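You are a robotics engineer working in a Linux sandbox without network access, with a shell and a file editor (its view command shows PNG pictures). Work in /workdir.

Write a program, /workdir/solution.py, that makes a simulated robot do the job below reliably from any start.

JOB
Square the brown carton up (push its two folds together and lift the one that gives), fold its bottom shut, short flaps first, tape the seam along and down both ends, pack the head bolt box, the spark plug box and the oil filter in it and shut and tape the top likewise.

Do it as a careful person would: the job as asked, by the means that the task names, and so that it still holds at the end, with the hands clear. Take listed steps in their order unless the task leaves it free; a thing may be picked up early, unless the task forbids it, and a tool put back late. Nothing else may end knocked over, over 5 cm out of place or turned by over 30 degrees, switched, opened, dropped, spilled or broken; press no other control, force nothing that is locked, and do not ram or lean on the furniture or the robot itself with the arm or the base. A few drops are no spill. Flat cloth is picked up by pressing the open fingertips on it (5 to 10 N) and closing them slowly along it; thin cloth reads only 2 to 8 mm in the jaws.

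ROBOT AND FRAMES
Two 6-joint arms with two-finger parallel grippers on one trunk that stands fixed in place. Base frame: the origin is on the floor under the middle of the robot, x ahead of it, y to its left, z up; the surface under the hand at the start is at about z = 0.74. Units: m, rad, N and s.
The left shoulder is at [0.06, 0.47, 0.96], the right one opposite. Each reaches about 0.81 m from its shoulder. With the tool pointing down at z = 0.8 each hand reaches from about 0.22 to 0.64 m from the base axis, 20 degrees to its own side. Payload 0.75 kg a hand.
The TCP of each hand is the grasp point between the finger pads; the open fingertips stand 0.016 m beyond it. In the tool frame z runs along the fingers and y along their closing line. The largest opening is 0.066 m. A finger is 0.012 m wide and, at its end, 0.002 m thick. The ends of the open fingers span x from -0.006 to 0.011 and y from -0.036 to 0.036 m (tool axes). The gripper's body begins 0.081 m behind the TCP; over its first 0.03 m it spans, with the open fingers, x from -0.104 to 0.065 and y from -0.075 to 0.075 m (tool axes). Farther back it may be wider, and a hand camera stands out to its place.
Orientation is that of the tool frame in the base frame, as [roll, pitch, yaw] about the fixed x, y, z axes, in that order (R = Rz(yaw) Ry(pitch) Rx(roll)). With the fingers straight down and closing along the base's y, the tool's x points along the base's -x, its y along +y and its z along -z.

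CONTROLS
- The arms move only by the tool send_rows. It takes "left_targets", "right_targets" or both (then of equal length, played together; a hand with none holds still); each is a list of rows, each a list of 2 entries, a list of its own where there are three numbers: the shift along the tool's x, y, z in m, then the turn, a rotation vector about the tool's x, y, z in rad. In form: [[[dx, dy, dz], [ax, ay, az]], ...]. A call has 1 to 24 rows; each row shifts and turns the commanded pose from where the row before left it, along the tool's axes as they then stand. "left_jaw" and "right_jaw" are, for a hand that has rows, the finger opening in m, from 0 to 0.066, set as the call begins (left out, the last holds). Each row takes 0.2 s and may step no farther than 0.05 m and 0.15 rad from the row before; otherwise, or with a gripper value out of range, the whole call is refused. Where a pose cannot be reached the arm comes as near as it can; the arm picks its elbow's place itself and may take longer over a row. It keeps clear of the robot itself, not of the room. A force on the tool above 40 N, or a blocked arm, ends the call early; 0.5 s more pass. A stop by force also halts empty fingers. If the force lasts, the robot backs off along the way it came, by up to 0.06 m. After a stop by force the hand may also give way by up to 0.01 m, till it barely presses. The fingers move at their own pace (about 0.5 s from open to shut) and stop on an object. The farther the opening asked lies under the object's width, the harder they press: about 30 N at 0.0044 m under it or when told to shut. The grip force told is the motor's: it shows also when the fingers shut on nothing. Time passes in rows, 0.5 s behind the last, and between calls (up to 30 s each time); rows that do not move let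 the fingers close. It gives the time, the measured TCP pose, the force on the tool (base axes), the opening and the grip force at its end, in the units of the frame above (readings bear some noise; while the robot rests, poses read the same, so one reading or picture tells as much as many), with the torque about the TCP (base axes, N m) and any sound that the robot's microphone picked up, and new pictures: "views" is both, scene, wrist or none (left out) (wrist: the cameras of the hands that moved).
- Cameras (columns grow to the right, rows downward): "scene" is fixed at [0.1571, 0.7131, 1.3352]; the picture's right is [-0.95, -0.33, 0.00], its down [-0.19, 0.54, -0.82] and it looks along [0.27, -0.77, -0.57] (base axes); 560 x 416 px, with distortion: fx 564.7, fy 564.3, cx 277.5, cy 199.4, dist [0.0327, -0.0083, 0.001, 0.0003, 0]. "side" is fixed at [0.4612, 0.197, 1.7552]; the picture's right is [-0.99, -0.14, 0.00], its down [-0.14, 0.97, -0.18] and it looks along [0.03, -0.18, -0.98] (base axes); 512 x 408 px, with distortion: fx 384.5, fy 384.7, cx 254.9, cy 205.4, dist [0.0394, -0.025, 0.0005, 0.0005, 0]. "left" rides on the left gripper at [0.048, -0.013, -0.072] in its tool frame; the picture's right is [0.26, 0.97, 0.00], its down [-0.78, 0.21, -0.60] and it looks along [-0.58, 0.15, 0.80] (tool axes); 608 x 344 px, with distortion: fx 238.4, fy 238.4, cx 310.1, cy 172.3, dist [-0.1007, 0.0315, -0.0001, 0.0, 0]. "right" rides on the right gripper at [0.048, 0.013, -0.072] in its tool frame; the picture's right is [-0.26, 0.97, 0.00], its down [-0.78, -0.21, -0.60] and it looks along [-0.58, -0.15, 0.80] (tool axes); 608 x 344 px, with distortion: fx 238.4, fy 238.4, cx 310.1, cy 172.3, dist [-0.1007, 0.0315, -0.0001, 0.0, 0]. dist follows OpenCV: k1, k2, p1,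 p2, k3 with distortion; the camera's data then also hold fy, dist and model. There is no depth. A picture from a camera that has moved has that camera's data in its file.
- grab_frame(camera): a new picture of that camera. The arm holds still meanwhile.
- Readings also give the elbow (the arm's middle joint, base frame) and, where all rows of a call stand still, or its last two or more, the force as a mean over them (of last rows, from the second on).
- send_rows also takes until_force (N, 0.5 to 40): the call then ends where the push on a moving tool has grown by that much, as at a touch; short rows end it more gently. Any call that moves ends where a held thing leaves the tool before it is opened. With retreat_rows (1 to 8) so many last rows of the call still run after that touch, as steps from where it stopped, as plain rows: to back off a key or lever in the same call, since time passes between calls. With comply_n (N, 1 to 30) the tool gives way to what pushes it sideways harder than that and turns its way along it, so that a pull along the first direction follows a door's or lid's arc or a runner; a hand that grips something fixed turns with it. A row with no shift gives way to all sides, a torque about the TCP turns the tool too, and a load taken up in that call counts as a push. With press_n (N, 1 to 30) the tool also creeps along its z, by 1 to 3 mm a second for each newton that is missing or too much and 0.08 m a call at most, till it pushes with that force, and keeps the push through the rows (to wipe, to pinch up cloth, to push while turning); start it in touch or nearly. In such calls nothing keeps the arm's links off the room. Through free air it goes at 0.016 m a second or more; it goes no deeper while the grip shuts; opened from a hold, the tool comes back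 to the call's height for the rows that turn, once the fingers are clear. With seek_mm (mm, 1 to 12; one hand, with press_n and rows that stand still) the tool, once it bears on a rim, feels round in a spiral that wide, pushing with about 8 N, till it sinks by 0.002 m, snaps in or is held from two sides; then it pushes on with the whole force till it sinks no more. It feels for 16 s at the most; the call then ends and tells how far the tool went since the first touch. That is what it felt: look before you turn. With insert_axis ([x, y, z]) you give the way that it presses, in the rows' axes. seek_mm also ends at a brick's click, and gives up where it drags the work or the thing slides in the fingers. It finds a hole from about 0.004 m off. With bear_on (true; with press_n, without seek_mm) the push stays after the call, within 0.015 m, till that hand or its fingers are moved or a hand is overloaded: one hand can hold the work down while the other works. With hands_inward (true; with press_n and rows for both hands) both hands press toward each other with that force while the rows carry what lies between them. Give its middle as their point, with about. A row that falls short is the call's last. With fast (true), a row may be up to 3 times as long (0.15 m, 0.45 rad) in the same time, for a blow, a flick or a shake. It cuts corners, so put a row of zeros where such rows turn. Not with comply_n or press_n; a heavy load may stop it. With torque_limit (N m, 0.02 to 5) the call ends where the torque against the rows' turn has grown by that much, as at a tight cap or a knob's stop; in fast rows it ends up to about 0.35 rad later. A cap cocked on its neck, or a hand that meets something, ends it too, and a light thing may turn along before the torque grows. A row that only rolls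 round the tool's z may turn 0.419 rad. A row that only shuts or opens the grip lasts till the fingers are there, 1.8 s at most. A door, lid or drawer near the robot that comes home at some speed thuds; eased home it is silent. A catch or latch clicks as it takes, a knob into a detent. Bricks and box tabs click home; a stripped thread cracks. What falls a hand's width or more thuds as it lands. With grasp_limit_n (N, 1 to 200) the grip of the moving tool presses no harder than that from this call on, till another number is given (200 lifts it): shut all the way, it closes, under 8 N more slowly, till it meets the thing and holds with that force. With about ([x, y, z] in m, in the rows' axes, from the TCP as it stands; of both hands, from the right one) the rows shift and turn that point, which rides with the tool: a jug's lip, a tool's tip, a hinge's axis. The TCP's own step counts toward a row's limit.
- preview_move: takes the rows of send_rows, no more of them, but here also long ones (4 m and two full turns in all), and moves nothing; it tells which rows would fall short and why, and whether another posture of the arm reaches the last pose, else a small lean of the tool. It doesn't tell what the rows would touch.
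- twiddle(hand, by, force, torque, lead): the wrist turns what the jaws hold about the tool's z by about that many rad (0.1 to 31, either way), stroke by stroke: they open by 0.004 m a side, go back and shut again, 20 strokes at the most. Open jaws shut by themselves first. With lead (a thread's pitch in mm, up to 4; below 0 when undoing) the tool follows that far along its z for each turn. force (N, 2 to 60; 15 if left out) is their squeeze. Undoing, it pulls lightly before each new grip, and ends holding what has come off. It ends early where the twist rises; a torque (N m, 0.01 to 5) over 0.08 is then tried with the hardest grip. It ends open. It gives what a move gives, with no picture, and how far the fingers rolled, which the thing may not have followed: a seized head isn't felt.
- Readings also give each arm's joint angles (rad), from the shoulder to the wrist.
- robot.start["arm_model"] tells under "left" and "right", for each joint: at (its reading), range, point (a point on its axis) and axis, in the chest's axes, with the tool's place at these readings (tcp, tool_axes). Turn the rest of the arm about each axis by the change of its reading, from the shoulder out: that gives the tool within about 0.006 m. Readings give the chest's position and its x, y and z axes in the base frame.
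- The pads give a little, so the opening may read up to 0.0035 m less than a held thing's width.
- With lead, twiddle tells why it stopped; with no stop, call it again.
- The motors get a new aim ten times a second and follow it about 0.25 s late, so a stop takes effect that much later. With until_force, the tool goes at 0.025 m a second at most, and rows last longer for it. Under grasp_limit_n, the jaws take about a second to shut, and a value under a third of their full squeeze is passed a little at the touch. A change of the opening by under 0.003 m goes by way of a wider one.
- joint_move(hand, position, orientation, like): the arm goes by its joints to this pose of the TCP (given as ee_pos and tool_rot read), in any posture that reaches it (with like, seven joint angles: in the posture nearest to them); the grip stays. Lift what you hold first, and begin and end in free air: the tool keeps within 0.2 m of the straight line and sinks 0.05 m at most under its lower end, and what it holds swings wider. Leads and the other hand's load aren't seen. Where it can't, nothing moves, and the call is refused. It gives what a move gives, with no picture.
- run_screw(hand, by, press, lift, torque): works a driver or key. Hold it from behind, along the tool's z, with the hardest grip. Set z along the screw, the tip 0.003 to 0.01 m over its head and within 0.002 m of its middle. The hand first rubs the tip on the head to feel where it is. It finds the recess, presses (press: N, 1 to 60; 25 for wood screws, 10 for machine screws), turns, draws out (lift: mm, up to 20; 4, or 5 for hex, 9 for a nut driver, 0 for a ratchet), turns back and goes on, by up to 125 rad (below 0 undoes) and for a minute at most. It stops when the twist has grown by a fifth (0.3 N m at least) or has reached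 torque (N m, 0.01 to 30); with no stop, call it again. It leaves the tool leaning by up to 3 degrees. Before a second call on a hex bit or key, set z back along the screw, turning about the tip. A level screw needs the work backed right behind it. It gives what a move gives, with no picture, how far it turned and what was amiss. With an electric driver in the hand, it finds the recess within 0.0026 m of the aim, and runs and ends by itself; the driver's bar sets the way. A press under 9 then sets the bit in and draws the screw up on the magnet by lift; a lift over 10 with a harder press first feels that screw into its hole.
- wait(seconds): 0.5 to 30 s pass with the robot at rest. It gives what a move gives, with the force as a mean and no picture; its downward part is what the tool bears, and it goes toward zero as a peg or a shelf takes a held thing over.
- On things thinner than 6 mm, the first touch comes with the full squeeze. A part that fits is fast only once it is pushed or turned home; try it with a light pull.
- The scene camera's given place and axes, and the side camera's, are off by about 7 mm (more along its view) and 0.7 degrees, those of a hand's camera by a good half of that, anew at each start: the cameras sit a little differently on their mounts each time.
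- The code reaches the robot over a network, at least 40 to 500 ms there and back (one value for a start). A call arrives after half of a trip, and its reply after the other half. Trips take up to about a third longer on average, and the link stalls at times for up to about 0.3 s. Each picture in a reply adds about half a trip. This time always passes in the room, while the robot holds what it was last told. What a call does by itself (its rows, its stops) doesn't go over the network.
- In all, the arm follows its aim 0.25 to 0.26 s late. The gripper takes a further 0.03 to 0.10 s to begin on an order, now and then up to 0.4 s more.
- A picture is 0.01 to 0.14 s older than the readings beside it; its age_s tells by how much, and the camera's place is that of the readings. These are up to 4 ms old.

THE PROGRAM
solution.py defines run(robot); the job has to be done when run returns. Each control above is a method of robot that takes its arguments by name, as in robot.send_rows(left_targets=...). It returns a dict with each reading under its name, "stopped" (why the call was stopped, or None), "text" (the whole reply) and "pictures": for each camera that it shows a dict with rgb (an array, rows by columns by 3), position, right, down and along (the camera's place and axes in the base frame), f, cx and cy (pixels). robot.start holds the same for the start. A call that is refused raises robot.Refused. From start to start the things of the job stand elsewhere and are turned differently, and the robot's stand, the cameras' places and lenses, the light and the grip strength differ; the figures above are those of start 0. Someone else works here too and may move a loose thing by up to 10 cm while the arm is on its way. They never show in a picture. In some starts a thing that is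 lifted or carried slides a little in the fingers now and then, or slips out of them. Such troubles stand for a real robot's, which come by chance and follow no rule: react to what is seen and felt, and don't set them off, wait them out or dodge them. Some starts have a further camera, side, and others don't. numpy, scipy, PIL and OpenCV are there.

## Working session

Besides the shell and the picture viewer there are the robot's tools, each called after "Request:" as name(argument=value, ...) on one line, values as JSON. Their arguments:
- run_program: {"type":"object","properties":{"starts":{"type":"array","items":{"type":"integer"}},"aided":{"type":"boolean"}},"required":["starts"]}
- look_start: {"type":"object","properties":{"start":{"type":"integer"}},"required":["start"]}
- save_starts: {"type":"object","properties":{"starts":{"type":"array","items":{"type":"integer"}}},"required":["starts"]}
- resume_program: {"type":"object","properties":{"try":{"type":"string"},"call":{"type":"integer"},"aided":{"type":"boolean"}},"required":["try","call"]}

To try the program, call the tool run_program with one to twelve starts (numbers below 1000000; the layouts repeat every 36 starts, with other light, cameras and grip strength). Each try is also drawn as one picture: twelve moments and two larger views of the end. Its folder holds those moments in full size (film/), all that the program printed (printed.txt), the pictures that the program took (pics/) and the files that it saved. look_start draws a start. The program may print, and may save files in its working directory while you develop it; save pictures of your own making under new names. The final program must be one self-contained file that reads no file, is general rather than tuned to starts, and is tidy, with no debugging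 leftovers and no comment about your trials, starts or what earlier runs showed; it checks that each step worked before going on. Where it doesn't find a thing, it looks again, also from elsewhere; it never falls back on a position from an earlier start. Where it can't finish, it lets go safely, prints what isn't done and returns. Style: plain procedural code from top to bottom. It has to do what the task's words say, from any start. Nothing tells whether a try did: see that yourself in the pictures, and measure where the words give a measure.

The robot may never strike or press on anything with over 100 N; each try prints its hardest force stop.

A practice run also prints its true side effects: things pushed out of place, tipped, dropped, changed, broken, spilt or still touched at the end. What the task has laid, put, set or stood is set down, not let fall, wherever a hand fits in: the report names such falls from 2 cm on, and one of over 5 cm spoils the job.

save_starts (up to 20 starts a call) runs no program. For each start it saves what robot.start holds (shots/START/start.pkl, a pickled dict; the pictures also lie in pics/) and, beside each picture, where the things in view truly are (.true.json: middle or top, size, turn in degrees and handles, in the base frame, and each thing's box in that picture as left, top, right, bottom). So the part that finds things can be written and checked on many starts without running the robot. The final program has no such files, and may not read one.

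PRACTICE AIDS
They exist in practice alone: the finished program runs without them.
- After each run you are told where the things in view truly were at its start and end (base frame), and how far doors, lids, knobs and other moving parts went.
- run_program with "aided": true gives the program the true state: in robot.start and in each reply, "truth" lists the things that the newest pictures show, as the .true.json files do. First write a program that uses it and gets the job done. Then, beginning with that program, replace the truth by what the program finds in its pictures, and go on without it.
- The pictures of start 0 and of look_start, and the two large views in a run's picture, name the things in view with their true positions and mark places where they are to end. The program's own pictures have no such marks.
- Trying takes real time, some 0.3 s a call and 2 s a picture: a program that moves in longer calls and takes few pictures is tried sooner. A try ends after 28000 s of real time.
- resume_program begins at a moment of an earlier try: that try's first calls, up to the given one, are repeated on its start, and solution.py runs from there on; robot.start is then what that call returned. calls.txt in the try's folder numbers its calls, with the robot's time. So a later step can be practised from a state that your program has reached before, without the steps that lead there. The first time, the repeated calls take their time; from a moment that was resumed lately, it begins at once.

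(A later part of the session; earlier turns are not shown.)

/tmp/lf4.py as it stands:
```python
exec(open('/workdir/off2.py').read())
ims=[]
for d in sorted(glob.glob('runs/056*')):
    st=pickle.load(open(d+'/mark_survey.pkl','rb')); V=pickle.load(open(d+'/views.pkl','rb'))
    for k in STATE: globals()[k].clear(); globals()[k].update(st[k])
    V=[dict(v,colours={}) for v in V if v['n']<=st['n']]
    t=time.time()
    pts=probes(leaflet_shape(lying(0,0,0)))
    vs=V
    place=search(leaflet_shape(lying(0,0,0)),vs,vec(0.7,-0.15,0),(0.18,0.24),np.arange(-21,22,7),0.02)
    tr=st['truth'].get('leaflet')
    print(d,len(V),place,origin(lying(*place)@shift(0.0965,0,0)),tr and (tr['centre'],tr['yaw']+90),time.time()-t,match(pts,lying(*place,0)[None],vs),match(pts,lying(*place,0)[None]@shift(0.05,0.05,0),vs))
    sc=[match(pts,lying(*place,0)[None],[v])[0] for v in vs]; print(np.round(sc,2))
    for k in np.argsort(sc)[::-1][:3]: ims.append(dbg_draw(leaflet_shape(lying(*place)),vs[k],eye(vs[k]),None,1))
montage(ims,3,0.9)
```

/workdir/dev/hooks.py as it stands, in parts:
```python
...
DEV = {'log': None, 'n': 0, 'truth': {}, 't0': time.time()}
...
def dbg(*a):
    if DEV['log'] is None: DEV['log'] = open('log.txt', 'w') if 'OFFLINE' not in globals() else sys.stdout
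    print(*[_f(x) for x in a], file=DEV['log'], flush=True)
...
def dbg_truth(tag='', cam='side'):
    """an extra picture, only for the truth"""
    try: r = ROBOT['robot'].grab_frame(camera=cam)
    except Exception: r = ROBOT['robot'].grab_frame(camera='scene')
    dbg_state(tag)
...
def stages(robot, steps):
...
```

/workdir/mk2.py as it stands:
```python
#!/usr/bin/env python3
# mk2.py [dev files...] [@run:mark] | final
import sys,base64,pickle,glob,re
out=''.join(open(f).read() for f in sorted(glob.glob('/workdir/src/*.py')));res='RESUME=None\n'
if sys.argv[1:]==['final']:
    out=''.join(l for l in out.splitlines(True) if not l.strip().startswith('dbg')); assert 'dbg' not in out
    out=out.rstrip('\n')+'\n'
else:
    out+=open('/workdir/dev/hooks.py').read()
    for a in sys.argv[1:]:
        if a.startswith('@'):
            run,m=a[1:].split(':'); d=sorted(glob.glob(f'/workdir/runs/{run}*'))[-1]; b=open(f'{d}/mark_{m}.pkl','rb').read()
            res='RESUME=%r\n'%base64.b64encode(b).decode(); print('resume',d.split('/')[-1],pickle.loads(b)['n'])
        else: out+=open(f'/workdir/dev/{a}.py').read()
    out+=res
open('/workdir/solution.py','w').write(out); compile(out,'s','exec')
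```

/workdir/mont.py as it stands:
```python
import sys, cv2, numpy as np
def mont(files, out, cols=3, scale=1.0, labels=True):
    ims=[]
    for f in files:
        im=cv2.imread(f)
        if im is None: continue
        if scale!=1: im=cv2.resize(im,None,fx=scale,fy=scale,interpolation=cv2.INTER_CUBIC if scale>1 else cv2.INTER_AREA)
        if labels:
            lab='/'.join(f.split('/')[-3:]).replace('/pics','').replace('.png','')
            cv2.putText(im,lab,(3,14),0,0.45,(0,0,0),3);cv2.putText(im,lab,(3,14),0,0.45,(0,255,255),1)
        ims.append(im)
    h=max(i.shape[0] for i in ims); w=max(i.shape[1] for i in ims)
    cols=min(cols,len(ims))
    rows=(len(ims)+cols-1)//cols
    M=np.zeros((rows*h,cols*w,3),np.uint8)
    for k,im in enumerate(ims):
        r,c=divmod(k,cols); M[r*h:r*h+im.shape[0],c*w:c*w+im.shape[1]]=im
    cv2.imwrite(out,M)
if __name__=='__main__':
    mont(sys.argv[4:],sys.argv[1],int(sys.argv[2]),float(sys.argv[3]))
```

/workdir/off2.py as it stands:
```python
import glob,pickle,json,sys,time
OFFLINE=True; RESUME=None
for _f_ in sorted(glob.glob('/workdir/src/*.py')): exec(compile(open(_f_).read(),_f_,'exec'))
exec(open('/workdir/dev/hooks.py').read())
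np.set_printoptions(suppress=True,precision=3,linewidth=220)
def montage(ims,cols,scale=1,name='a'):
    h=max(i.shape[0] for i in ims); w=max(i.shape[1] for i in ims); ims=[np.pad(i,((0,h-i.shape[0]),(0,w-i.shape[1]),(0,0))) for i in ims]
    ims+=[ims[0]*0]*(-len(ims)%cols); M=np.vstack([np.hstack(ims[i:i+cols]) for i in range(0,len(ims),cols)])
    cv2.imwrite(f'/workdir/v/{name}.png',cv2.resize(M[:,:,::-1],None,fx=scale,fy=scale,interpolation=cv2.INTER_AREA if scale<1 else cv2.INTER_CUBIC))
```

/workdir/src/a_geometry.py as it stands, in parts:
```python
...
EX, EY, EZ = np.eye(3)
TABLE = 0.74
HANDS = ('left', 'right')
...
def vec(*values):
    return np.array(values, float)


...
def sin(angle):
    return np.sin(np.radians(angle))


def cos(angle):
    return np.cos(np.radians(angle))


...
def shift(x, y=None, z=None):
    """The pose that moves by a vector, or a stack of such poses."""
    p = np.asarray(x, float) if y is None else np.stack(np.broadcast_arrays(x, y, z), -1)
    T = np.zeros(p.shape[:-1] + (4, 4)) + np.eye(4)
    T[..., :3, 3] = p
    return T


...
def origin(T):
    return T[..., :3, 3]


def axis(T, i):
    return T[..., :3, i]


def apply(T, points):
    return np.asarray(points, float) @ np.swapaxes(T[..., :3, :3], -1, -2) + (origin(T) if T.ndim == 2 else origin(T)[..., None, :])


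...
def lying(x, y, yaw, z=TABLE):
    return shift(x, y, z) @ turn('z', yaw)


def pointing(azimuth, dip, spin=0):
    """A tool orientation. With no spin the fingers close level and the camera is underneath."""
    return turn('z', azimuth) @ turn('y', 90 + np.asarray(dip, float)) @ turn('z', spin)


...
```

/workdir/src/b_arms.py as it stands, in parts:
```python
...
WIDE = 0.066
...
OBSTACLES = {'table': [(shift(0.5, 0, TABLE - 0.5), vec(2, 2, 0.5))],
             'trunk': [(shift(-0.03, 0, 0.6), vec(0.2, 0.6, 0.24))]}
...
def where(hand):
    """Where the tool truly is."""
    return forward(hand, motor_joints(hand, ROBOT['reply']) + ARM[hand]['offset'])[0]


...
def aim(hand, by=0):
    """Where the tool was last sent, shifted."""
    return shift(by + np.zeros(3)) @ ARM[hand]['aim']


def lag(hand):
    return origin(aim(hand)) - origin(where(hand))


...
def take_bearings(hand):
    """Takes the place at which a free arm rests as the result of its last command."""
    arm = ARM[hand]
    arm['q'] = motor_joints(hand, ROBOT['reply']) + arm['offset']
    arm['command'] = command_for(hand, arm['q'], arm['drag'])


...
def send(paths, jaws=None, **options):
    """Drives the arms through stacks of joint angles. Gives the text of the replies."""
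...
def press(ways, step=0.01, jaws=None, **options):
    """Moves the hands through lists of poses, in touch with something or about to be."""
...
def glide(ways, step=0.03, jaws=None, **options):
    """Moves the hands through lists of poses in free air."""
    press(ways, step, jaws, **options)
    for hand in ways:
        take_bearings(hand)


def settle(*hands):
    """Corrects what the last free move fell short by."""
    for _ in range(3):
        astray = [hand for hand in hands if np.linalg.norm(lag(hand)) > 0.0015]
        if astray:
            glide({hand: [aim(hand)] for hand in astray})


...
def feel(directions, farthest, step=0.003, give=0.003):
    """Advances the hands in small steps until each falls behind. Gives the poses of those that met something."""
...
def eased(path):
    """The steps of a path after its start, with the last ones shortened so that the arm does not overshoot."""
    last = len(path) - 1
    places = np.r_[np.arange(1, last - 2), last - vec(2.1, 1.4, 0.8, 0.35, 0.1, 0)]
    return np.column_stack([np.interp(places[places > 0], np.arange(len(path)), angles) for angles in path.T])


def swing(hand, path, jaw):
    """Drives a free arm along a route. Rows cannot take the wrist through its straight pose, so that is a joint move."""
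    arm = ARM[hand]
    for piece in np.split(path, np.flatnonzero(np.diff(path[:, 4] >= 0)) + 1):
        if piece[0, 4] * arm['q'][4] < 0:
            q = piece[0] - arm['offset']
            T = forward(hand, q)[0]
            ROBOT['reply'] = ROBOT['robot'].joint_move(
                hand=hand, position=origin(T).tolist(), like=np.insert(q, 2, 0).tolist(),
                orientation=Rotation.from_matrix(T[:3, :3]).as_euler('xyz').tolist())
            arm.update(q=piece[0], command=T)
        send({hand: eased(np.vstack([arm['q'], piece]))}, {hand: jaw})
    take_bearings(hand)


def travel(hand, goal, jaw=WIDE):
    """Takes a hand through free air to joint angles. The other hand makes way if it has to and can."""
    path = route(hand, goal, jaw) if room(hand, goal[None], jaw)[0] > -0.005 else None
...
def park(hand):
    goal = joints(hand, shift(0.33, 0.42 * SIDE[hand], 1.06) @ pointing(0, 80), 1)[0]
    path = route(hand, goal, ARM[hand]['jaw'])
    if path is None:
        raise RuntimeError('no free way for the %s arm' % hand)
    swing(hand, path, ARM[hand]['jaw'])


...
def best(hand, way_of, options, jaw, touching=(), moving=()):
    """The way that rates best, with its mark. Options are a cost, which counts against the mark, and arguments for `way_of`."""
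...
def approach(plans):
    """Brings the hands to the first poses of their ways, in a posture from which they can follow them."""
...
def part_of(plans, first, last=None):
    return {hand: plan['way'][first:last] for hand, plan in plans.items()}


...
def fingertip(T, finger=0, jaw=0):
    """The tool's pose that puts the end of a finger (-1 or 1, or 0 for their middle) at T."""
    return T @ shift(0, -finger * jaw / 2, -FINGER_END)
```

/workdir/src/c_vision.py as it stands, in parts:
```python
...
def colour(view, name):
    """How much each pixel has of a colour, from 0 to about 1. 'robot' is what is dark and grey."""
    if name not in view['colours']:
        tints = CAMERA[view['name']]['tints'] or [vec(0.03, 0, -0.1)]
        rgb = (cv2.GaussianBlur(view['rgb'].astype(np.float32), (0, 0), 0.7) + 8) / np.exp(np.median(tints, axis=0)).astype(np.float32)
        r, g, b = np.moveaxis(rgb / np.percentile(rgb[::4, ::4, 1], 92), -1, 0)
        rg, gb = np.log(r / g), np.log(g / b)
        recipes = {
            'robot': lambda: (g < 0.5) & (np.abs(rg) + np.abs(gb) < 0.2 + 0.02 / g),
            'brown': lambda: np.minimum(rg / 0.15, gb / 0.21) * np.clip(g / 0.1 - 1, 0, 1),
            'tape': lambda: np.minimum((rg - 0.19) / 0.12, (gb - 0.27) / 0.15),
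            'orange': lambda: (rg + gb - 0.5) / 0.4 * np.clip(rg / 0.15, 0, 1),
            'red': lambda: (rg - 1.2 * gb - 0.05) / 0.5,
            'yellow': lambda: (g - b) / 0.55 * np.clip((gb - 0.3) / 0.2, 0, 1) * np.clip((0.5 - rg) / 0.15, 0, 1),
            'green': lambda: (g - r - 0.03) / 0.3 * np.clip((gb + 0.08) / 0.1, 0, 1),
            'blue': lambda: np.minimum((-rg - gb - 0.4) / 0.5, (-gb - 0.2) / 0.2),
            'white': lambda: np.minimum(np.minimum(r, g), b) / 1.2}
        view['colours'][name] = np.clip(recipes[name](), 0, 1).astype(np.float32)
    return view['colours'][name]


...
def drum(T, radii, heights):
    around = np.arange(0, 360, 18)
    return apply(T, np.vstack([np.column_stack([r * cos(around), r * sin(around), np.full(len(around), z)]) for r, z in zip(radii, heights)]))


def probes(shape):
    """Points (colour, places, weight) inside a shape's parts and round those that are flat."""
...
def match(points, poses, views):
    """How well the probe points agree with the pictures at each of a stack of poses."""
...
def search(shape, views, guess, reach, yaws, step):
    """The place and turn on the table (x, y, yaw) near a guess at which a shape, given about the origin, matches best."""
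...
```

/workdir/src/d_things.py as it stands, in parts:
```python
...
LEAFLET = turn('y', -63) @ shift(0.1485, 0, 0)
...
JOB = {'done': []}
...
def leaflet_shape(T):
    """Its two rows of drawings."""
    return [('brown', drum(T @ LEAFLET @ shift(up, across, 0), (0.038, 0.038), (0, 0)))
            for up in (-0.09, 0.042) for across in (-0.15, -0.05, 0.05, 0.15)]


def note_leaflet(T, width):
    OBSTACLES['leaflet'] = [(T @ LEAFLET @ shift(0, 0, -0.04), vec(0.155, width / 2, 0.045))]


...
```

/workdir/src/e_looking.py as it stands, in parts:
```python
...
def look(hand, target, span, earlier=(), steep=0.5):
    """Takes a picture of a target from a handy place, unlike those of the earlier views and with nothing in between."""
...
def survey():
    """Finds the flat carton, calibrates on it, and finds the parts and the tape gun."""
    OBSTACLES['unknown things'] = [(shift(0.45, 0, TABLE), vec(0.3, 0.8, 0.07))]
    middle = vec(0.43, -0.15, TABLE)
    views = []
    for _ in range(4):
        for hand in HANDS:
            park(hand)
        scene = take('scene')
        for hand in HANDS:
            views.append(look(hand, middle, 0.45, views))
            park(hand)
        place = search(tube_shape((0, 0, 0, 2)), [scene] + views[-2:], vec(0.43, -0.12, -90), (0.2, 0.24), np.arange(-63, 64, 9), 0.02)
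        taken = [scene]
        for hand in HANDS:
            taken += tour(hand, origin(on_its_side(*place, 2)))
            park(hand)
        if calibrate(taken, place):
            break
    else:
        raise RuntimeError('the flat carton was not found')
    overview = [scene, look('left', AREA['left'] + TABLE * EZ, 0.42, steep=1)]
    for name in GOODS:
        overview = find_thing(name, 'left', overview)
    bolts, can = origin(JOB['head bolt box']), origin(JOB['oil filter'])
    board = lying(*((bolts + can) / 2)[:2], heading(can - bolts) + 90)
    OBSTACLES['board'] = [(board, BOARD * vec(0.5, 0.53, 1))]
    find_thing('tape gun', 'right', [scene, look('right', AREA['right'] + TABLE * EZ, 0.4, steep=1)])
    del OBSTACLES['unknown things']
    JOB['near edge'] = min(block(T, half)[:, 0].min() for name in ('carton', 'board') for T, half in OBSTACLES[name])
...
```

View /workdir/v/a.png

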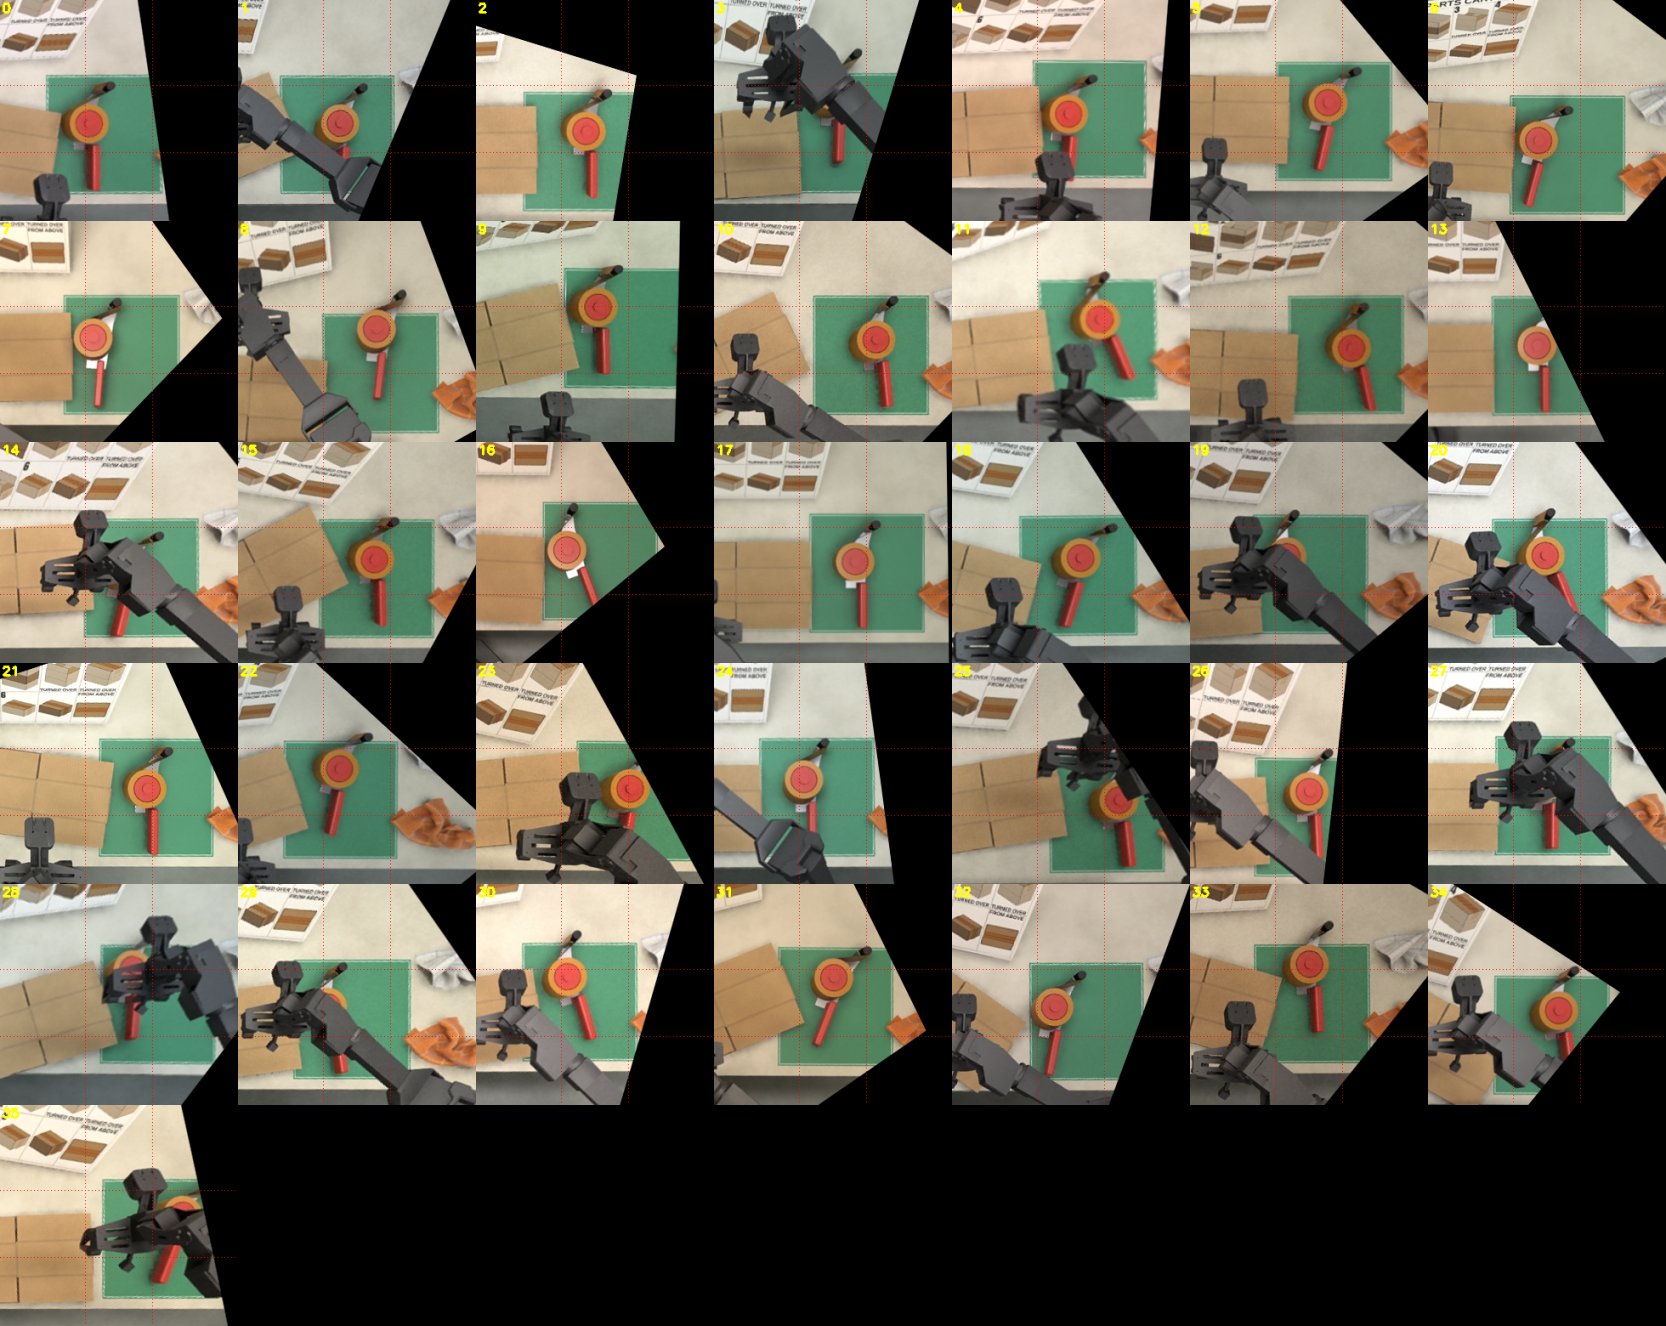

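```bash
cd /workdir && python3 - <<'E'
p='src/c_vision.py'; s=open(p).read()
s=s.replace("""            'tape': lambda""","""            'print': lambda: np.minimum(rg / 0.07, gb / 0.07) * np.clip(g / 0.1 - 1, 0, 1),
            'tape': lambda""")
open(p,'w').write(s)
p='src/d_things.py'; s=open(p).read()
s=s.replace("[('brown', drum(T @ LEAFLET","[('print', drum(T @ LEAFLET")
open(p,'w').write(s)
p='src/e_looking.py'; s=open(p).read()
s=s.replace("""    middle = vec(0.43, -0.15, TABLE)
""","""    note_leaflet(lying(0.58, 0, 0), 3)
    middle = vec(0.43, -0.15, TABLE)
""")
s=s.replace("""    overview = [scene, look('left'""","""    beyond = vec(0.72, -0.15, 0)
    taken.append(look('right', beyond + 0.82 * EZ, 0.42, steep=0))
    leaflet = search(leaflet_shape(lying(0, 0, 0)), taken, beyond, (0.18, 0.24), np.arange(-21, 22, 7), 0.02)
    dbg_leaflet(leaflet, taken)
    note_leaflet(lying(*leaflet) @ shift(-0.01, 0, 0), 0.44)
    park('right')
    overview = [scene, look('left'""")
open(p,'w').write(s)
p='dev/hooks.py'; s=open(p).read()
s+='''def dbg_leaflet(place, views):
    t = DEV['truth'].get('leaflet')
    dbg('LEAFLET', place, origin(lying(*place) @ shift(0.0965, 0, 0))[:2], 'true', t and (t['centre'], t['yaw'] + 90), match(probes(leaflet_shape(lying(0, 0, 0))), lying(*place, 0)[None], views))
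'''
open(p,'w').write(s)
E
sed -i "s/for d in sorted(glob.glob('runs\/056\*'))/for d in sorted(glob.glob('runs\/056*'))[:2]/" /tmp/lf4.py; python3 /tmp/lf4.py
cat > dev/p1.py <<'E'
def pops():
    OBSTACLES.pop('back of the table',0); note_leaflet(lying(0.67,-0.14,0),0.44)
    dbg_truth('start'); c=DEV['fresh']['brown carton']; off=JOB['tube'][:3]-vec(*c['centre'][:2],c['yaw'])
    def frame():
        c=DEV['fresh']['brown carton']; return lying(*(vec(*c['centre'][:2],c['yaw'])+off))
    def L(u,z,dip,spin): return fingertip(frame()@shift(u-0.11,0,z)@pointing(0,dip,spin))
    def R(u,z): return fingertip(frame()@shift(0.26-u,0,z)@pointing(180,70,90),-1,WIDE)
    zr=None
    for dip,spin,hs in ((64,90,(7,10,13)),(45,90,(7,10,13)),(45,0,(10,13))):
        plans={'left':best('left',lambda:[L(-0.025,0.07,dip,spin),L(-0.02,0.02,dip,spin)],[(0,)],0,('table',),('carton',)),
               'right':best('right',lambda:[R(-0.02,0.07),R(-0.015,0.02)],[(0,)],WIDE,('table',),('carton',))}
        approach(plans); glide(part_of(plans,1,2),0.02); glide({'left':[L(-0.02,0.008,dip,spin)],'right':[R(-0.015,0.006)]},0.01); settle(*HANDS)
        met=feel({h:-EZ for h in HANDS},0.02,0.002,0.002)
        zl=origin(met['left'])[2]-origin(L(0,0,dip,spin))[2]; zr=origin(met['right'])[2]-origin(R(0,0))[2]
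        dbg('TABLE',dip,spin,zl,zr)
        for h in hs:
            h/=1000; front=0.006*sin(dip) if spin==0 else 0.002
            glide({'left':[L(-0.015,zl+0.002,dip,spin)],'right':[R(-0.012,zr+h)]},0.005); settle(*HANDS)
            press({'left':[L(0.007-front,zl,dip,spin)],'right':[R(0.009,zr+h)]},0.003)
            along=axis(frame(),0); dbg('TRY',dip,spin,h,'lags',lag('left')@along,-lag('right')@along,'zr',origin(where('right'))[2]-origin(met['right'])[2])
            W={'left':[],'right':[]}
            for b in (9,16):
                d=0.15*(1-cos(b)); W['left'].append(L(0.010-front+0.7*d,zl,dip,spin)); W['right'].append(R(0.012+0.3*d,zr+h+0.138*(sin(b)-sin(2))))
            back={k:[v[0],aim(k)] for k,v in W.items()}
            away={'left':[L(-0.015,zl+0.002,dip,spin)],'right':[R(-0.012,zr+h)]}
            press(W,0.006); dbg('   lags',lag('left')@along,-lag('right')@along); dbg_truth('lifted')
            press(back,0.012); press(away); dbg_truth('down')
        glide({'left':[L(-0.025,0.08,dip,spin)],'right':[R(-0.02,0.07)]})
def run(robot): stages(robot,[('survey',survey),('pops',pops)])
E
./mk2.py p1 @056_start0:survey
```

```text
runs/056_start0 17 [ 0.677 -0.145  0.   ] [ 0.774 -0.145  0.74 ] ([0.766, -0.135, 0.873], 2.0) 2.5931034088134766 [0.374] [0.28]
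[0.31 0.33 0.49 0.37 0.3  0.42 0.37 0.35 0.3  0.45 0.48 0.43 0.3  0.33 0.43 0.35 0.35]
runs/056_start21 18 [ 0.657 -0.265  1.75 ] [ 0.754 -0.262  0.74 ] ([0.768, -0.251, 0.873], 0.0) 3.3100295066833496 [0.353] [0.276]
[0.33 0.34 0.44 0.41 0.34 0.4  0.4  0.35 0.36 0.49 0.39 0.31 0.3  0.3  0.3  0.31 0.31 0.27]
resume 056_start0 53
```

Request:
resume_program(try="056_start0", call=53, aided=true)

```text
start 0: the program ran to its end; ended at 170 s after 51 calls; force stops 1, the hardest at 40 N; side effects: none; picture: runs/057_start0/film.png
truly, at the start (base frame, m): brown carton middle [0.434, -0.055, 0.742], turned -100.0 degrees; head bolt box middle [0.543, 0.262, 0.763], turned -105.0 degrees; brown carton inside top [0.39, -0.047, 0.818], turned -100.0 degrees; spark plug box middle [0.465, 0.282, 0.761], turned -105.0 degrees; oil filter middle [0.389, 0.302, 0.775], turned -105.0 degrees; order board middle [0.46, 0.283, 0.749], turned -105.0 degrees; brown carton back bottom flap middle [0.321, -0.187, 0.751], turned to 0.0 degrees (shut 90.0, open 0.0); brown carton front bottom flap middle [0.346, -0.039, 0.742], turned to 0.0 degrees (shut 90.0, open 0.0); brown carton left bottom flap middle [0.356, -0.005, 0.748], turned to 0.0 degrees (shut 90.0, open 0.0); brown carton back wall middle [0.408, -0.202, 0.751], turned to 178.0 degrees (shut 90.0, open 0.0); brown carton left wall middle [0.44, -0.02, 0.748], turned to 2.0 degrees (shut 90.0, open 0.0); brown carton back top flap middle [0.496, -0.217, 0.751], turned to 0.0 degrees (shut 90.0, open 0.0); brown carton left top flap middle [0.524, -0.035, 0.748], turned to 0.0 degrees (shut 90.0, open 0.0); brown carton front top flap middle [0.521, -0.07, 0.742], turned to 0.0 degrees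 (shut 90.0, open 0.0)
truly, at the end (base frame, m): brown carton middle [0.442, -0.044, 0.742], turned -101.0 degrees; head bolt box middle [0.543, 0.262, 0.763], turned -104.0 degrees; brown carton inside top [0.398, -0.035, 0.818], turned -101.0 degrees; spark plug box middle [0.465, 0.282, 0.761], turned -104.0 degrees; oil filter middle [0.389, 0.302, 0.775], turned -104.0 degrees; brown carton right wall middle [0.408, -0.226, 0.744], turned to 2.0 degrees (shut 90.0, open 0.0); brown carton back wall middle [0.414, -0.191, 0.751], turned to 178.0 degrees (shut 90.0, open 0.0); brown carton left wall middle [0.449, -0.009, 0.748], turned to 2.0 degrees (shut 90.0, open 0.0); brown carton right bottom flap middle [0.324, -0.21, 0.744], turned to -0.0 degrees (shut 90.0, open 0.0); brown carton right top flap middle [0.491, -0.241, 0.744], turned to -0.0 degrees (shut 90.0, open 0.0); red tape gun middle [0.447, -0.394, 0.769], turned 0.0 degrees; brown carton left top flap middle [0.532, -0.025, 0.748], turned to 0.0 degrees (shut 90.0, open 0.0); brown carton back bottom flap middle [0.327, -0.174, 0.751], turned to 0.0 degrees (shut 90.0, open 0.0); brown carton back top flap middle [0.502, -0.208, 0.751], turned to 0.0 degrees (shut 90.0, open 0.0); brown carton left bottom flap middle [0.365, 0.007, 0.748], turned to 0.0 degrees (shut 90.0, open 0.0); brown carton front top flap middle [0.529, -0.06, 0.742], turned to 0.0 degrees (shut 90.0, open 0.0)
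truly, parts that move: brown carton back bottom flap turns from 90 (shut) to 0 (open) degrees: 0 at the start, 0 to 0 on the way, 0 at the end; brown carton front bottom flap turns from 90 (shut) to 0 (open) degrees: 0 at the start, 0 to 0 on the way, 0 at the end; brown carton left bottom flap turns from 90 (shut) to 0 (open) degrees: 0 at the start, 0 to 0 on the way, 0 at the end; brown carton back wall turns from 90 (shut) to 0 (open) degrees: 178 at the start, 175.2 to 178 on the way, 178 at the end; brown carton left wall turns from 90 (shut) to 0 (open) degrees: 2 at the start, 2 to 4.8 on the way, 2 at the end; brown carton back top flap turns from 90 (shut) to 0 (open) degrees: 0 at the start, 0 to 0 on the way, 0 at the end; brown carton left top flap turns from 90 (shut) to 0 (open) degrees: 0 at the start, 0 to 0 on the way, 0 at the end; brown carton front top flap turns from 90 (shut) to 0 (open) degrees: 0 at the start, 0 to 0 on the way, 0 at the end
 306, in send
    raise RuntimeError('a move was cut short: %s' % (reply['stopped'] or 'out of reach'))
RuntimeError: a move was cut short: stopped in row 1 (left hand): the force on the tool passed its limit at 40 N (the readings are from after the stop); the commanded pose is now the measured one
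```

```bash
cd /workdir && grep -v '^  \.' runs/057*/log.txt | cut -c1-150
```

```text
## start (0.434 -0.055 0.742) -100 0 bB=0 bT=0 bw=178 fB=0 lB=0 lT=0 lw=2 rw=2
approach {left:(1 ()) right:(0.9461 ())}
TABLE 64 90 0.002826 0.002485
TRY 64 90 0.007 lags 0.008085 0.007051 zr 0.002793
   lags 0.01291 0.01278
## lifted (0.44 -0.053 0.753) -100 4 bB=0 bT=0 bw=178 fB=0 fT=0 lB=0 lT=0 lw=2 rw=2
## down (0.437 -0.051 0.742) -100 0 bB=0 bT=0 bw=178 fB=0 fT=0 lB=0 lT=0 lw=2 rw=2
TRY 64 90 0.01 lags 0.008639 0.007053 zr 0.007093
   lags 0.01381 0.01128
## lifted (0.445 -0.049 0.749) -101 3 bB=0 bT=0 bw=175 fB=0 fT=0 lB=0 lT=0 lw=4 rw=4
## down (0.44 -0.047 0.742) -100 0 bB=0 bT=0 bw=178 fB=0 fT=0 lB=0 lT=0 lw=2 rw=2
TRY 64 90 0.013 lags 0.009146 0.007098 zr 0.0087
   lags 0.01497 0.01045
## lifted (0.45 -0.043 0.752) -102 5 bB=0 bT=0 bw=178 fB=0 fT=0 lB=0 lT=0 lw=2 rw=2
## down (0.442 -0.044 0.742) -101 0 bB=0 bT=0 bw=178 fB=0 fT=0 lB=0 lT=0 lw=2 rw=2
approach {left:(0.1254 ()) right:(0.838 ())}
Traceback (most recent call last):
  File "solution.py", line 1363, in stages
    f(); dbg_mark(n)
    ~^^
  File "solution.py", line 1381, in pops
    approach(plans); glide(part_of(plans,1,2),0.02); glide({'left':[L(-0.02,0.008,dip,spin)],'right':[R(-0.015,0.006)]},0.01); settle(*HANDS)
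                                                                                                                               ~~~~~~^^^^^^^^
  File "solution.py", line 334, in settle
    glide({hand: [aim(hand)] for hand in astray})
    ~~~~~^^^^^^^^^^^^^^^^^^^^^^^^^^^^^^^^^^^^^^^^
  File "solution.py", line 324, in glide
    press(ways, step, jaws, **options)
    ~~~~~^^^^^^^^^^^^^^^^^^^^^^^^^^^^^
  File "solution.py", line 319, in press
    return send(paths, jaws, **options)
  File "solution.py", line 306, in send
    raise RuntimeError('a move was cut short: %s' % (reply['stopped'] or 'out of reach'))
RuntimeError: a move was cut short: stopped in row 1 (left hand): the force on the tool passed its limit at 40 N (the readings are from after the stop
```

```bash
cd /workdir && grep '^  \.' runs/057*/log.txt | cut -c1-190 | sed -n '3,24p;34,50p'; grep -B2 -A22 "e2\|opened" runs/01[01]*/log.txt | head -0; ls runs | head -30 | tr '\n' ' '; python3 mont.py v/a.png 3 0.9 $(ls runs/057*/film/*.png | sed -n '4,9p')
```

```text
  .58 t122 l [0.459 0.085 0.806] e[ -5   5 -19] r[1 2 0] F[ 1 -2  2] g0.0
  .59 t125 r [ 0.394 -0.31   0.835] e[ 2 -1 -1] r[ 0  0 -1] F[3 0 5] g66.0
  .60 t126 l [0.464 0.075 0.775] e[ 0 -1  1] r[0 0 0] F[-9  7  4] g0.0 r [ 0.393 -0.305  0.787] e[0 0 0] r[0 0 0] F[3 0 4] g66.0
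  .61 t127 l [0.466 0.075 0.764] e[ 2 -1  2] r[0 0 0] F[1 1 4] g0.0 r [ 0.394 -0.304  0.772] e[ 1  0 -1] r[0 0 0] F[-7 -2  4] g66.0
  .62 t128 l [0.461 0.077 0.759] e[-3  1 -3] r[0 0 0] F[ 3 -2  2] g0.0
  .63 t129 l [0.465 0.077 0.762] e[1 1 0] r[0 0 0] F[-5  4 -2] g0.0 r [ 0.396 -0.304  0.774] e[2 1 2] r[0 0 0] F[ 8  3 -7] g66.0
  .64 t130 l [0.465 0.074 0.764] e[ 1 -1  2] r[0 0 0] F[-7  4 -1] g0.0 r [ 0.391 -0.305  0.771] e[-2 -1 -1] r[0 0 0] F[1 2 2] g66.0
  .65 t131 l [0.465 0.076 0.761] e[1 0 0] r[0 0 0] F[ 1 -2  1] g0.0 r [ 0.393 -0.304  0.77 ] e[ 0  0 -1] r[0 0 0] F[-8 -3  4] g66.0
  .66 t131 l [0.464 0.077 0.758] e[ 1  1 -1] r[0 0 0] F[-1  0  3] g0.0 r [ 0.394 -0.303  0.769] e[0 1 0] r[0 0 0] F[-11  -5  10] g66.0
  .67 t132 l [0.466 0.076 0.757] e[2 1 1] r[0 0 0] F[-5  4  5] g0.0 r [ 0.394 -0.303  0.769] e[1 1 2] r[ 0  0 -1] F[-11  -6  14] g66.0
  .68 t133 l [0.466 0.076 0.757] e[2 0 3] r[0 0 0] F[-10   8   7] g0.0
  .69 t134 l [0.467 0.076 0.757] e[3 0 5] r[-1  0  0] F[-12  10   9] g0.0
  .70 t135 l [0.464 0.071 0.763] e[1 0 4] r[0 0 0] F[-1  1 -5] g0.0 r [ 0.396 -0.3    0.776] e[2 1 1] r[0 0 0] F[-2 -2 -7] g66.0
  .71 t136 l [0.462 0.071 0.758] e[-1  0 -2] r[0 0 0] F[-6  6  5] g0.0 r [ 0.393 -0.301  0.777] e[-1  0  1] r[0 0 0] F[ 5  2 -1] g66.0
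  .72 t136 l [0.463 0.071 0.758] e[ 0  0 -1] r[0 0 0] F[ 4 -1 -6] g0.0
  .73 t138 l [0.465 0.059 0.757] e[5 7 0] r[0 0 0] F[-11  15   8] g0.0 r [ 0.397 -0.288  0.772] e[-1 -7 -4] r[-1  0  0] F[ -9 -11   5] g66.0
  .74 t140 l [0.469 0.058 0.757] e[ 8 12  0] r[1 0 0] F[-15  22  12] g0.0 r [ 0.401 -0.287  0.803] e[  0 -13  -6] r[-2  1  0] F[ -4 -15  -8] g66.0
  .76 t142 l [0.469 0.06  0.758] e[9 9 0] r[0 0 1] F[14 -5  0] g0.0 r [ 0.398 -0.286  0.772] e[ 0 -5 -4] r[0 0 0] F[ 2 -3  5] g66.0
  .77 t143 l [0.467 0.072 0.761] e[ 1 -1  2] r[0 0 0] F[12 -9 -5] g0.0 r [ 0.397 -0.299  0.775] e[ 0  0 -1] r[0 0 0] F[ 8  4 -7] g66.0
  .79 t144 l [0.467 0.074 0.761] e[ 1 -1  2] r[0 0 0] F[13 -9 -4] g0.0 r [ 0.396 -0.298  0.778] e[-1  0 -1] r[0 0 0] F[-2 -2 -7] g66.0
  .80 t145 l [0.466 0.076 0.758] e[ 0  1 -2] r[0 0 0] F[-12   8   5] g0.0
  .81 t145 l [0.467 0.075 0.76 ] e[1 0 1] r[0 0 0] F[ 8 -4 -6] g0.0
  .93 t159 l [0.481 0.067 0.757] e[11 13  0] r[1 0 1] F[-11  19  10] g0.0 r [ 0.404 -0.276  0.81 ] e[  0 -11  -5] r[-1  0  0] F[ -3 -11  -6] g66.0
  .95 t161 l [0.473 0.069 0.758] e[8 9 0] r[0 0 1] F[15 -2 -5] g0.0 r [ 0.403 -0.278  0.778] e[-1 -5 -4] r[-1  1  0] F[ 1 -4  4] g66.0
  .96 t162 l [0.476 0.08  0.76 ] e[0 0 1] r[0 0 0] F[11 -9 -6] g0.0 r [ 0.4   -0.29   0.782] e[0 0 0] r[0 0 0] F[ 9  3 -6] g66.0
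  .98 t163 l [0.475 0.092 0.834] e[-1  0  0] r[0 0 0] F[12 -9 -4] g0.0 r [ 0.396 -0.298  0.835] e[ 0 -1 -1] r[0 0 0] F[-1  0 -6] g66.0
  .99 t165 l [0.475 0.096 0.819] e[-1  0 -2] r[0 0 0] F[1 0 2] g0.0
  .100 t166 l [0.474 0.089 0.773] e[-1 -1  2] r[0 0 0] F[-10   5   5] g0.0 r [ 0.396 -0.292  0.787] e[-1  1  0] r[0 0 0] F[3 0 3] g66.0
  .101 t167 l [0.477 0.086 0.771] e[ 2 -4 12] r[-1  0  1] F[-14   8  16] g0.0 r [ 0.397 -0.292  0.772] e[ 0  0 -1] r[0 0 0] F[2 0 4] g66.0
  .102 t168 l [0.477 0.086 0.77 ] e[ 2 -4 11] r[ 0 -1  0] F[-7 -2 23] g0.0
  .103 t169 l [0.477 0.086 0.771] e[ 2 -4 12] r[-1 -1  0] F[-16   3  34] g0.0
  .104 t170 l [0.477 0.086 0.771] e[ 2 -4 12] r[-1 -1  0] F[-4  2  4] g0.0 r [ 0.396 -0.293  0.771] e[-1 -1 -2] r[0 0 0] F[ 0 -1  0] g66.0 stopped in row 1 (left hand): the force on the tool
003_start3 004_start0 005_start24 006_start5 006_start9 007_start0 007_start24 008_start24 009_start24 010_start24 011_start24 012_start24 013_start24 014_start24 015_start24 016_start24 017_start24 018_start24 019_start24 020_start24 021_start24 022_start24 023_start24 024_start24 025_start24 026_start24 027_start24 028_start24 029_start24 030_start24 
```

View /workdir/v/a.png

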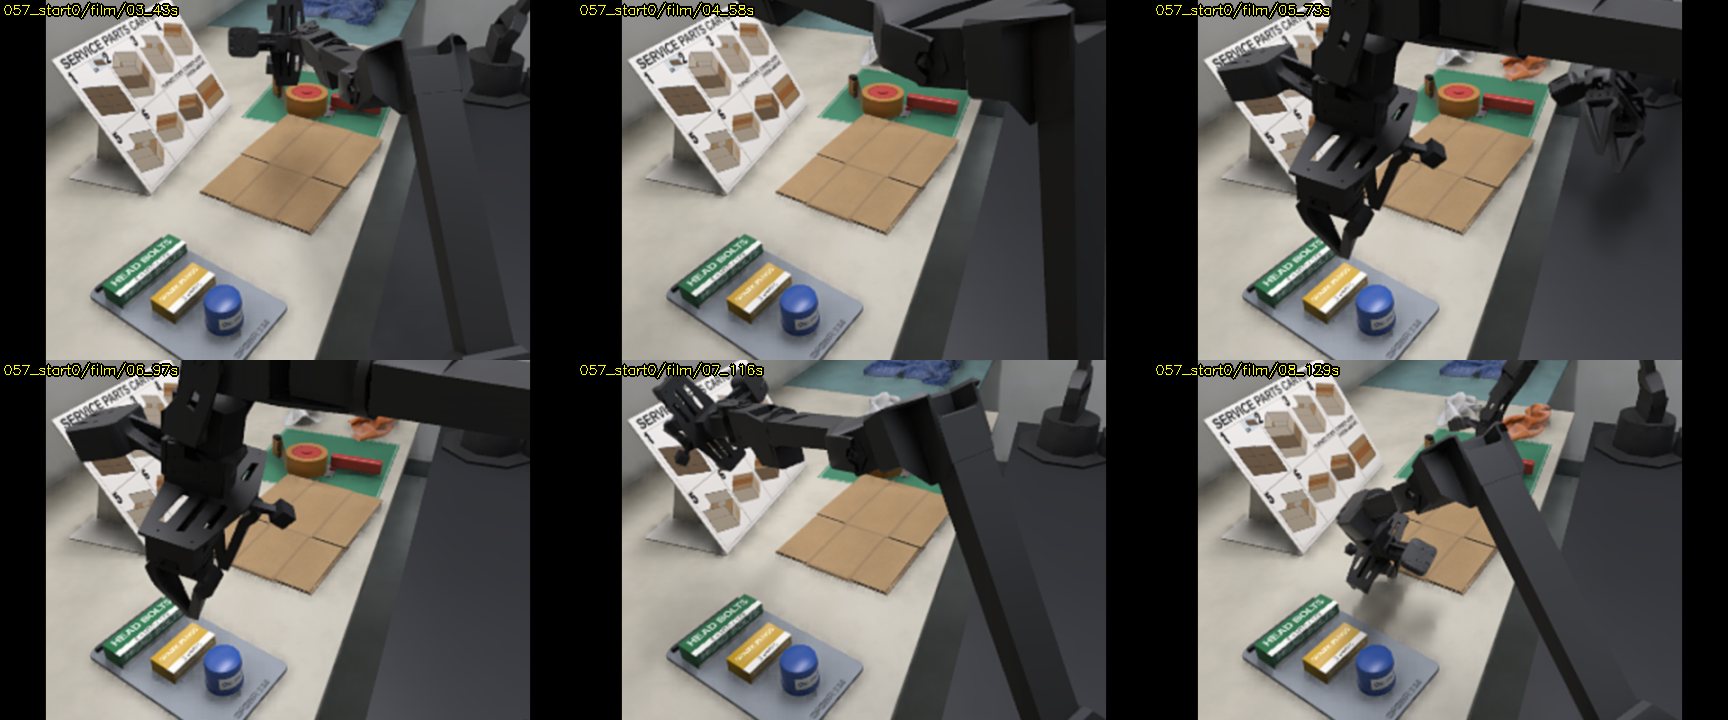

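```bash
cd /workdir && python3 - <<'E'
p='src/b_arms.py'; s=open(p).read()
s=s.replace("""            arm.update(q=piece[0], command=T)
        send({hand: eased(np.vstack([arm['q'], piece]))}, {hand: jaw})
    take_bearings(hand)
""","""            arm.update(q=piece[0], command=T)
            if len(piece) > 5:
                swing(hand, piece[1:3], jaw)
                piece = piece[3:]
        send({hand: eased(np.vstack([arm['q'], piece]))}, {hand: jaw})
    take_bearings(hand)
""")
open(p,'w').write(s)
p='dev/p1.py'; s=open(p).read()
s=s.replace("def L(u,z,dip,spin): return fingertip(frame()@shift(u-0.11,0,z)@pointing(0,dip,spin))","def L(u,z,dip,spin): return fingertip(frame()@shift(u-0.11,-0.02,z)@pointing(0,dip,spin),-1,jaw)")
s=s.replace("for dip,spin,hs in ((64,90,(7,10,13)),(45,90,(7,10,13)),(45,0,(10,13))):","for dip,spin,jaw,hs in ((70,0,0,(11,14)),(60,0,0,(11,14)),(70,90,WIDE,(11,14)),(53,90,0,(11,14)),(50,0,0,(11,14))):")
s=s.replace("L(-0.02,0.02,dip,spin)],[(0,)],0,","L(-0.02,0.02,dip,spin)],[(0,)],jaw,").replace("0.26-u,0,z","0.26-u,-0.02,z")
s=s.replace("L(-0.02,0.008,dip,spin)","L(-0.02,0.01,dip,spin)")
s=s.replace("dbg('TRY',dip,spin,h,","dbg('TRY',dip,spin,jaw,h,")
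s=s.replace("{'left':[L(-0.015,zl+0.002,dip,spin)],'right':[R(-0.012,zr+h)]},0.005); settle(*HANDS)","{'left':[L(-0.015,zl+0.003,dip,spin)],'right':[R(-0.012,zr+h)]},0.005)")
s=s.replace("away={'left':[L(-0.015,zl+0.002","away={'left':[L(-0.015,zl+0.003").replace(",0.01); settle(*HANDS)",",0.01)")
s=s.replace("L(0.007-front,zl,","L(0.007-front,zl+0.04*jaw,").replace("0.7*d,zl,","0.7*d,zl+0.04*jaw,")
open(p,'w').write(s)
E
python3 - <<'E'
exec(open('/workdir/off2.py').read())
print(apply(pointing(0,70,90),[(0,-1,0)]), apply(pointing(180,70,90),[(0,-1,0)]), apply(pointing(0,70,0),[(1,0,0)]))
E
./mk2.py p1 @056_start0:survey
```

```text
[[-0.94  -0.    -0.342]] [[ 0.94  -0.    -0.342]] [[-0.94   0.    -0.342]]
resume 056_start0 53
```

Request:
resume_program(try="056_start0", call=53, aided=true)

```text
start 0: the program ran to its end; ended at 246 s after 114 calls; force stops 0; side effects: none; picture: runs/058_start0/film.png
truly, at the start (base frame, m): brown carton middle [0.434, -0.055, 0.742], turned -100.0 degrees; head bolt box middle [0.543, 0.262, 0.763], turned -105.0 degrees; brown carton inside top [0.39, -0.047, 0.818], turned -100.0 degrees; spark plug box middle [0.465, 0.282, 0.761], turned -105.0 degrees; oil filter middle [0.389, 0.302, 0.775], turned -105.0 degrees; order board middle [0.46, 0.283, 0.749], turned -105.0 degrees; brown carton back bottom flap middle [0.321, -0.187, 0.751], turned to 0.0 degrees (shut 90.0, open 0.0); brown carton front bottom flap middle [0.346, -0.039, 0.742], turned to 0.0 degrees (shut 90.0, open 0.0); brown carton left bottom flap middle [0.356, -0.005, 0.748], turned to 0.0 degrees (shut 90.0, open 0.0); brown carton back wall middle [0.408, -0.202, 0.751], turned to 178.0 degrees (shut 90.0, open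 0.0); brown carton left wall middle [0.44, -0.02, 0.748], turned to 2.0 degrees (shut 90.0, open 0.0); brown carton back top flap middle [0.496, -0.217, 0.751], turned to 0.0 degrees (shut 90.0, open 0.0); brown carton left top flap middle [0.524, -0.035, 0.748], turned to 0.0 degrees (shut 90.0, open 0.0); brown carton front top flap middle [0.521, -0.07, 0.742], turned to 0.0 degrees (shut 90.0, open 0.0)
truly, at the end (base frame, m): brown carton middle [0.454, -0.038, 0.742], turned -104.0 degrees; head bolt box middle [0.545, 0.267, 0.763], turned -105.0 degrees; brown carton inside top [0.411, -0.028, 0.818], turned -104.0 degrees; spark plug box middle [0.465, 0.282, 0.761], turned -104.0 degrees; oil filter middle [0.389, 0.302, 0.775], turned -104.0 degrees; brown carton right wall middle [0.411, -0.218, 0.744], turned to 2.0 degrees (shut 90.0, open 0.0); brown carton right bottom flap middle [0.328, -0.198, 0.744], turned to -0.0 degrees (shut 90.0, open 0.0); brown carton back wall middle [0.419, -0.184, 0.751], turned to 178.0 degrees (shut 90.0, open 0.0); brown carton left wall middle [0.463, -0.004, 0.748], turned to 2.0 degrees (shut 90.0, open 0.0); brown carton back bottom flap middle [0.333, -0.163, 0.751], turned to 0.1 degrees (shut 90.0, open 0.0); brown carton left bottom flap middle [0.38, 0.016, 0.748], turned to 0.0 degrees (shut 90.0, open 0.0); red tape gun middle [0.447, -0.394, 0.769], turned 0.0 degrees; brown carton back top flap middle [0.505, -0.205, 0.751], turned to 0.1 degrees (shut 90.0, open 0.0); brown carton left top flap middle [0.545, -0.024, 0.748], turned to -0.0 degrees (shut 90.0, open 0.0); brown carton front bottom flap middle [0.368, -0.017, 0.742], turned to 0.0 degrees (shut 90.0, open 0.0); order board middle [0.46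, 0.283, 0.749], turned -104.0 degrees
truly, parts that move: brown carton back bottom flap turns from 90 (shut) to 0 (open) degrees: 0 at the start, 0 to 0.1 on the way, 0.1 at the end; brown carton front bottom flap turns from 90 (shut) to 0 (open) degrees: 0 at the start, 0 to 0 on the way, 0 at the end; brown carton left bottom flap turns from 90 (shut) to 0 (open) degrees: 0 at the start, 0 to 0 on the way, 0 at the end; brown carton back wall turns from 90 (shut) to 0 (open) degrees: 178 at the start, 177.5 to 178 on the way, 178 at the end; brown carton left wall turns from 90 (shut) to 0 (open) degrees: 2 at the start, 2 to 2.5 on the way, 2 at the end; brown carton back top flap turns from 90 (shut) to 0 (open) degrees: 0 at the start, 0 to 0.1 on the way, 0.1 at the end; brown carton left top flap turns from 90 (shut) to 0 (open) degrees: 0 at the start, 0 to 0 on the way, -0 at the end; brown carton front top flap turns from 90 (shut) to 0 (open) degrees: 0 at the start, 0 to 0.4 on the way, 0.3 at the end
```

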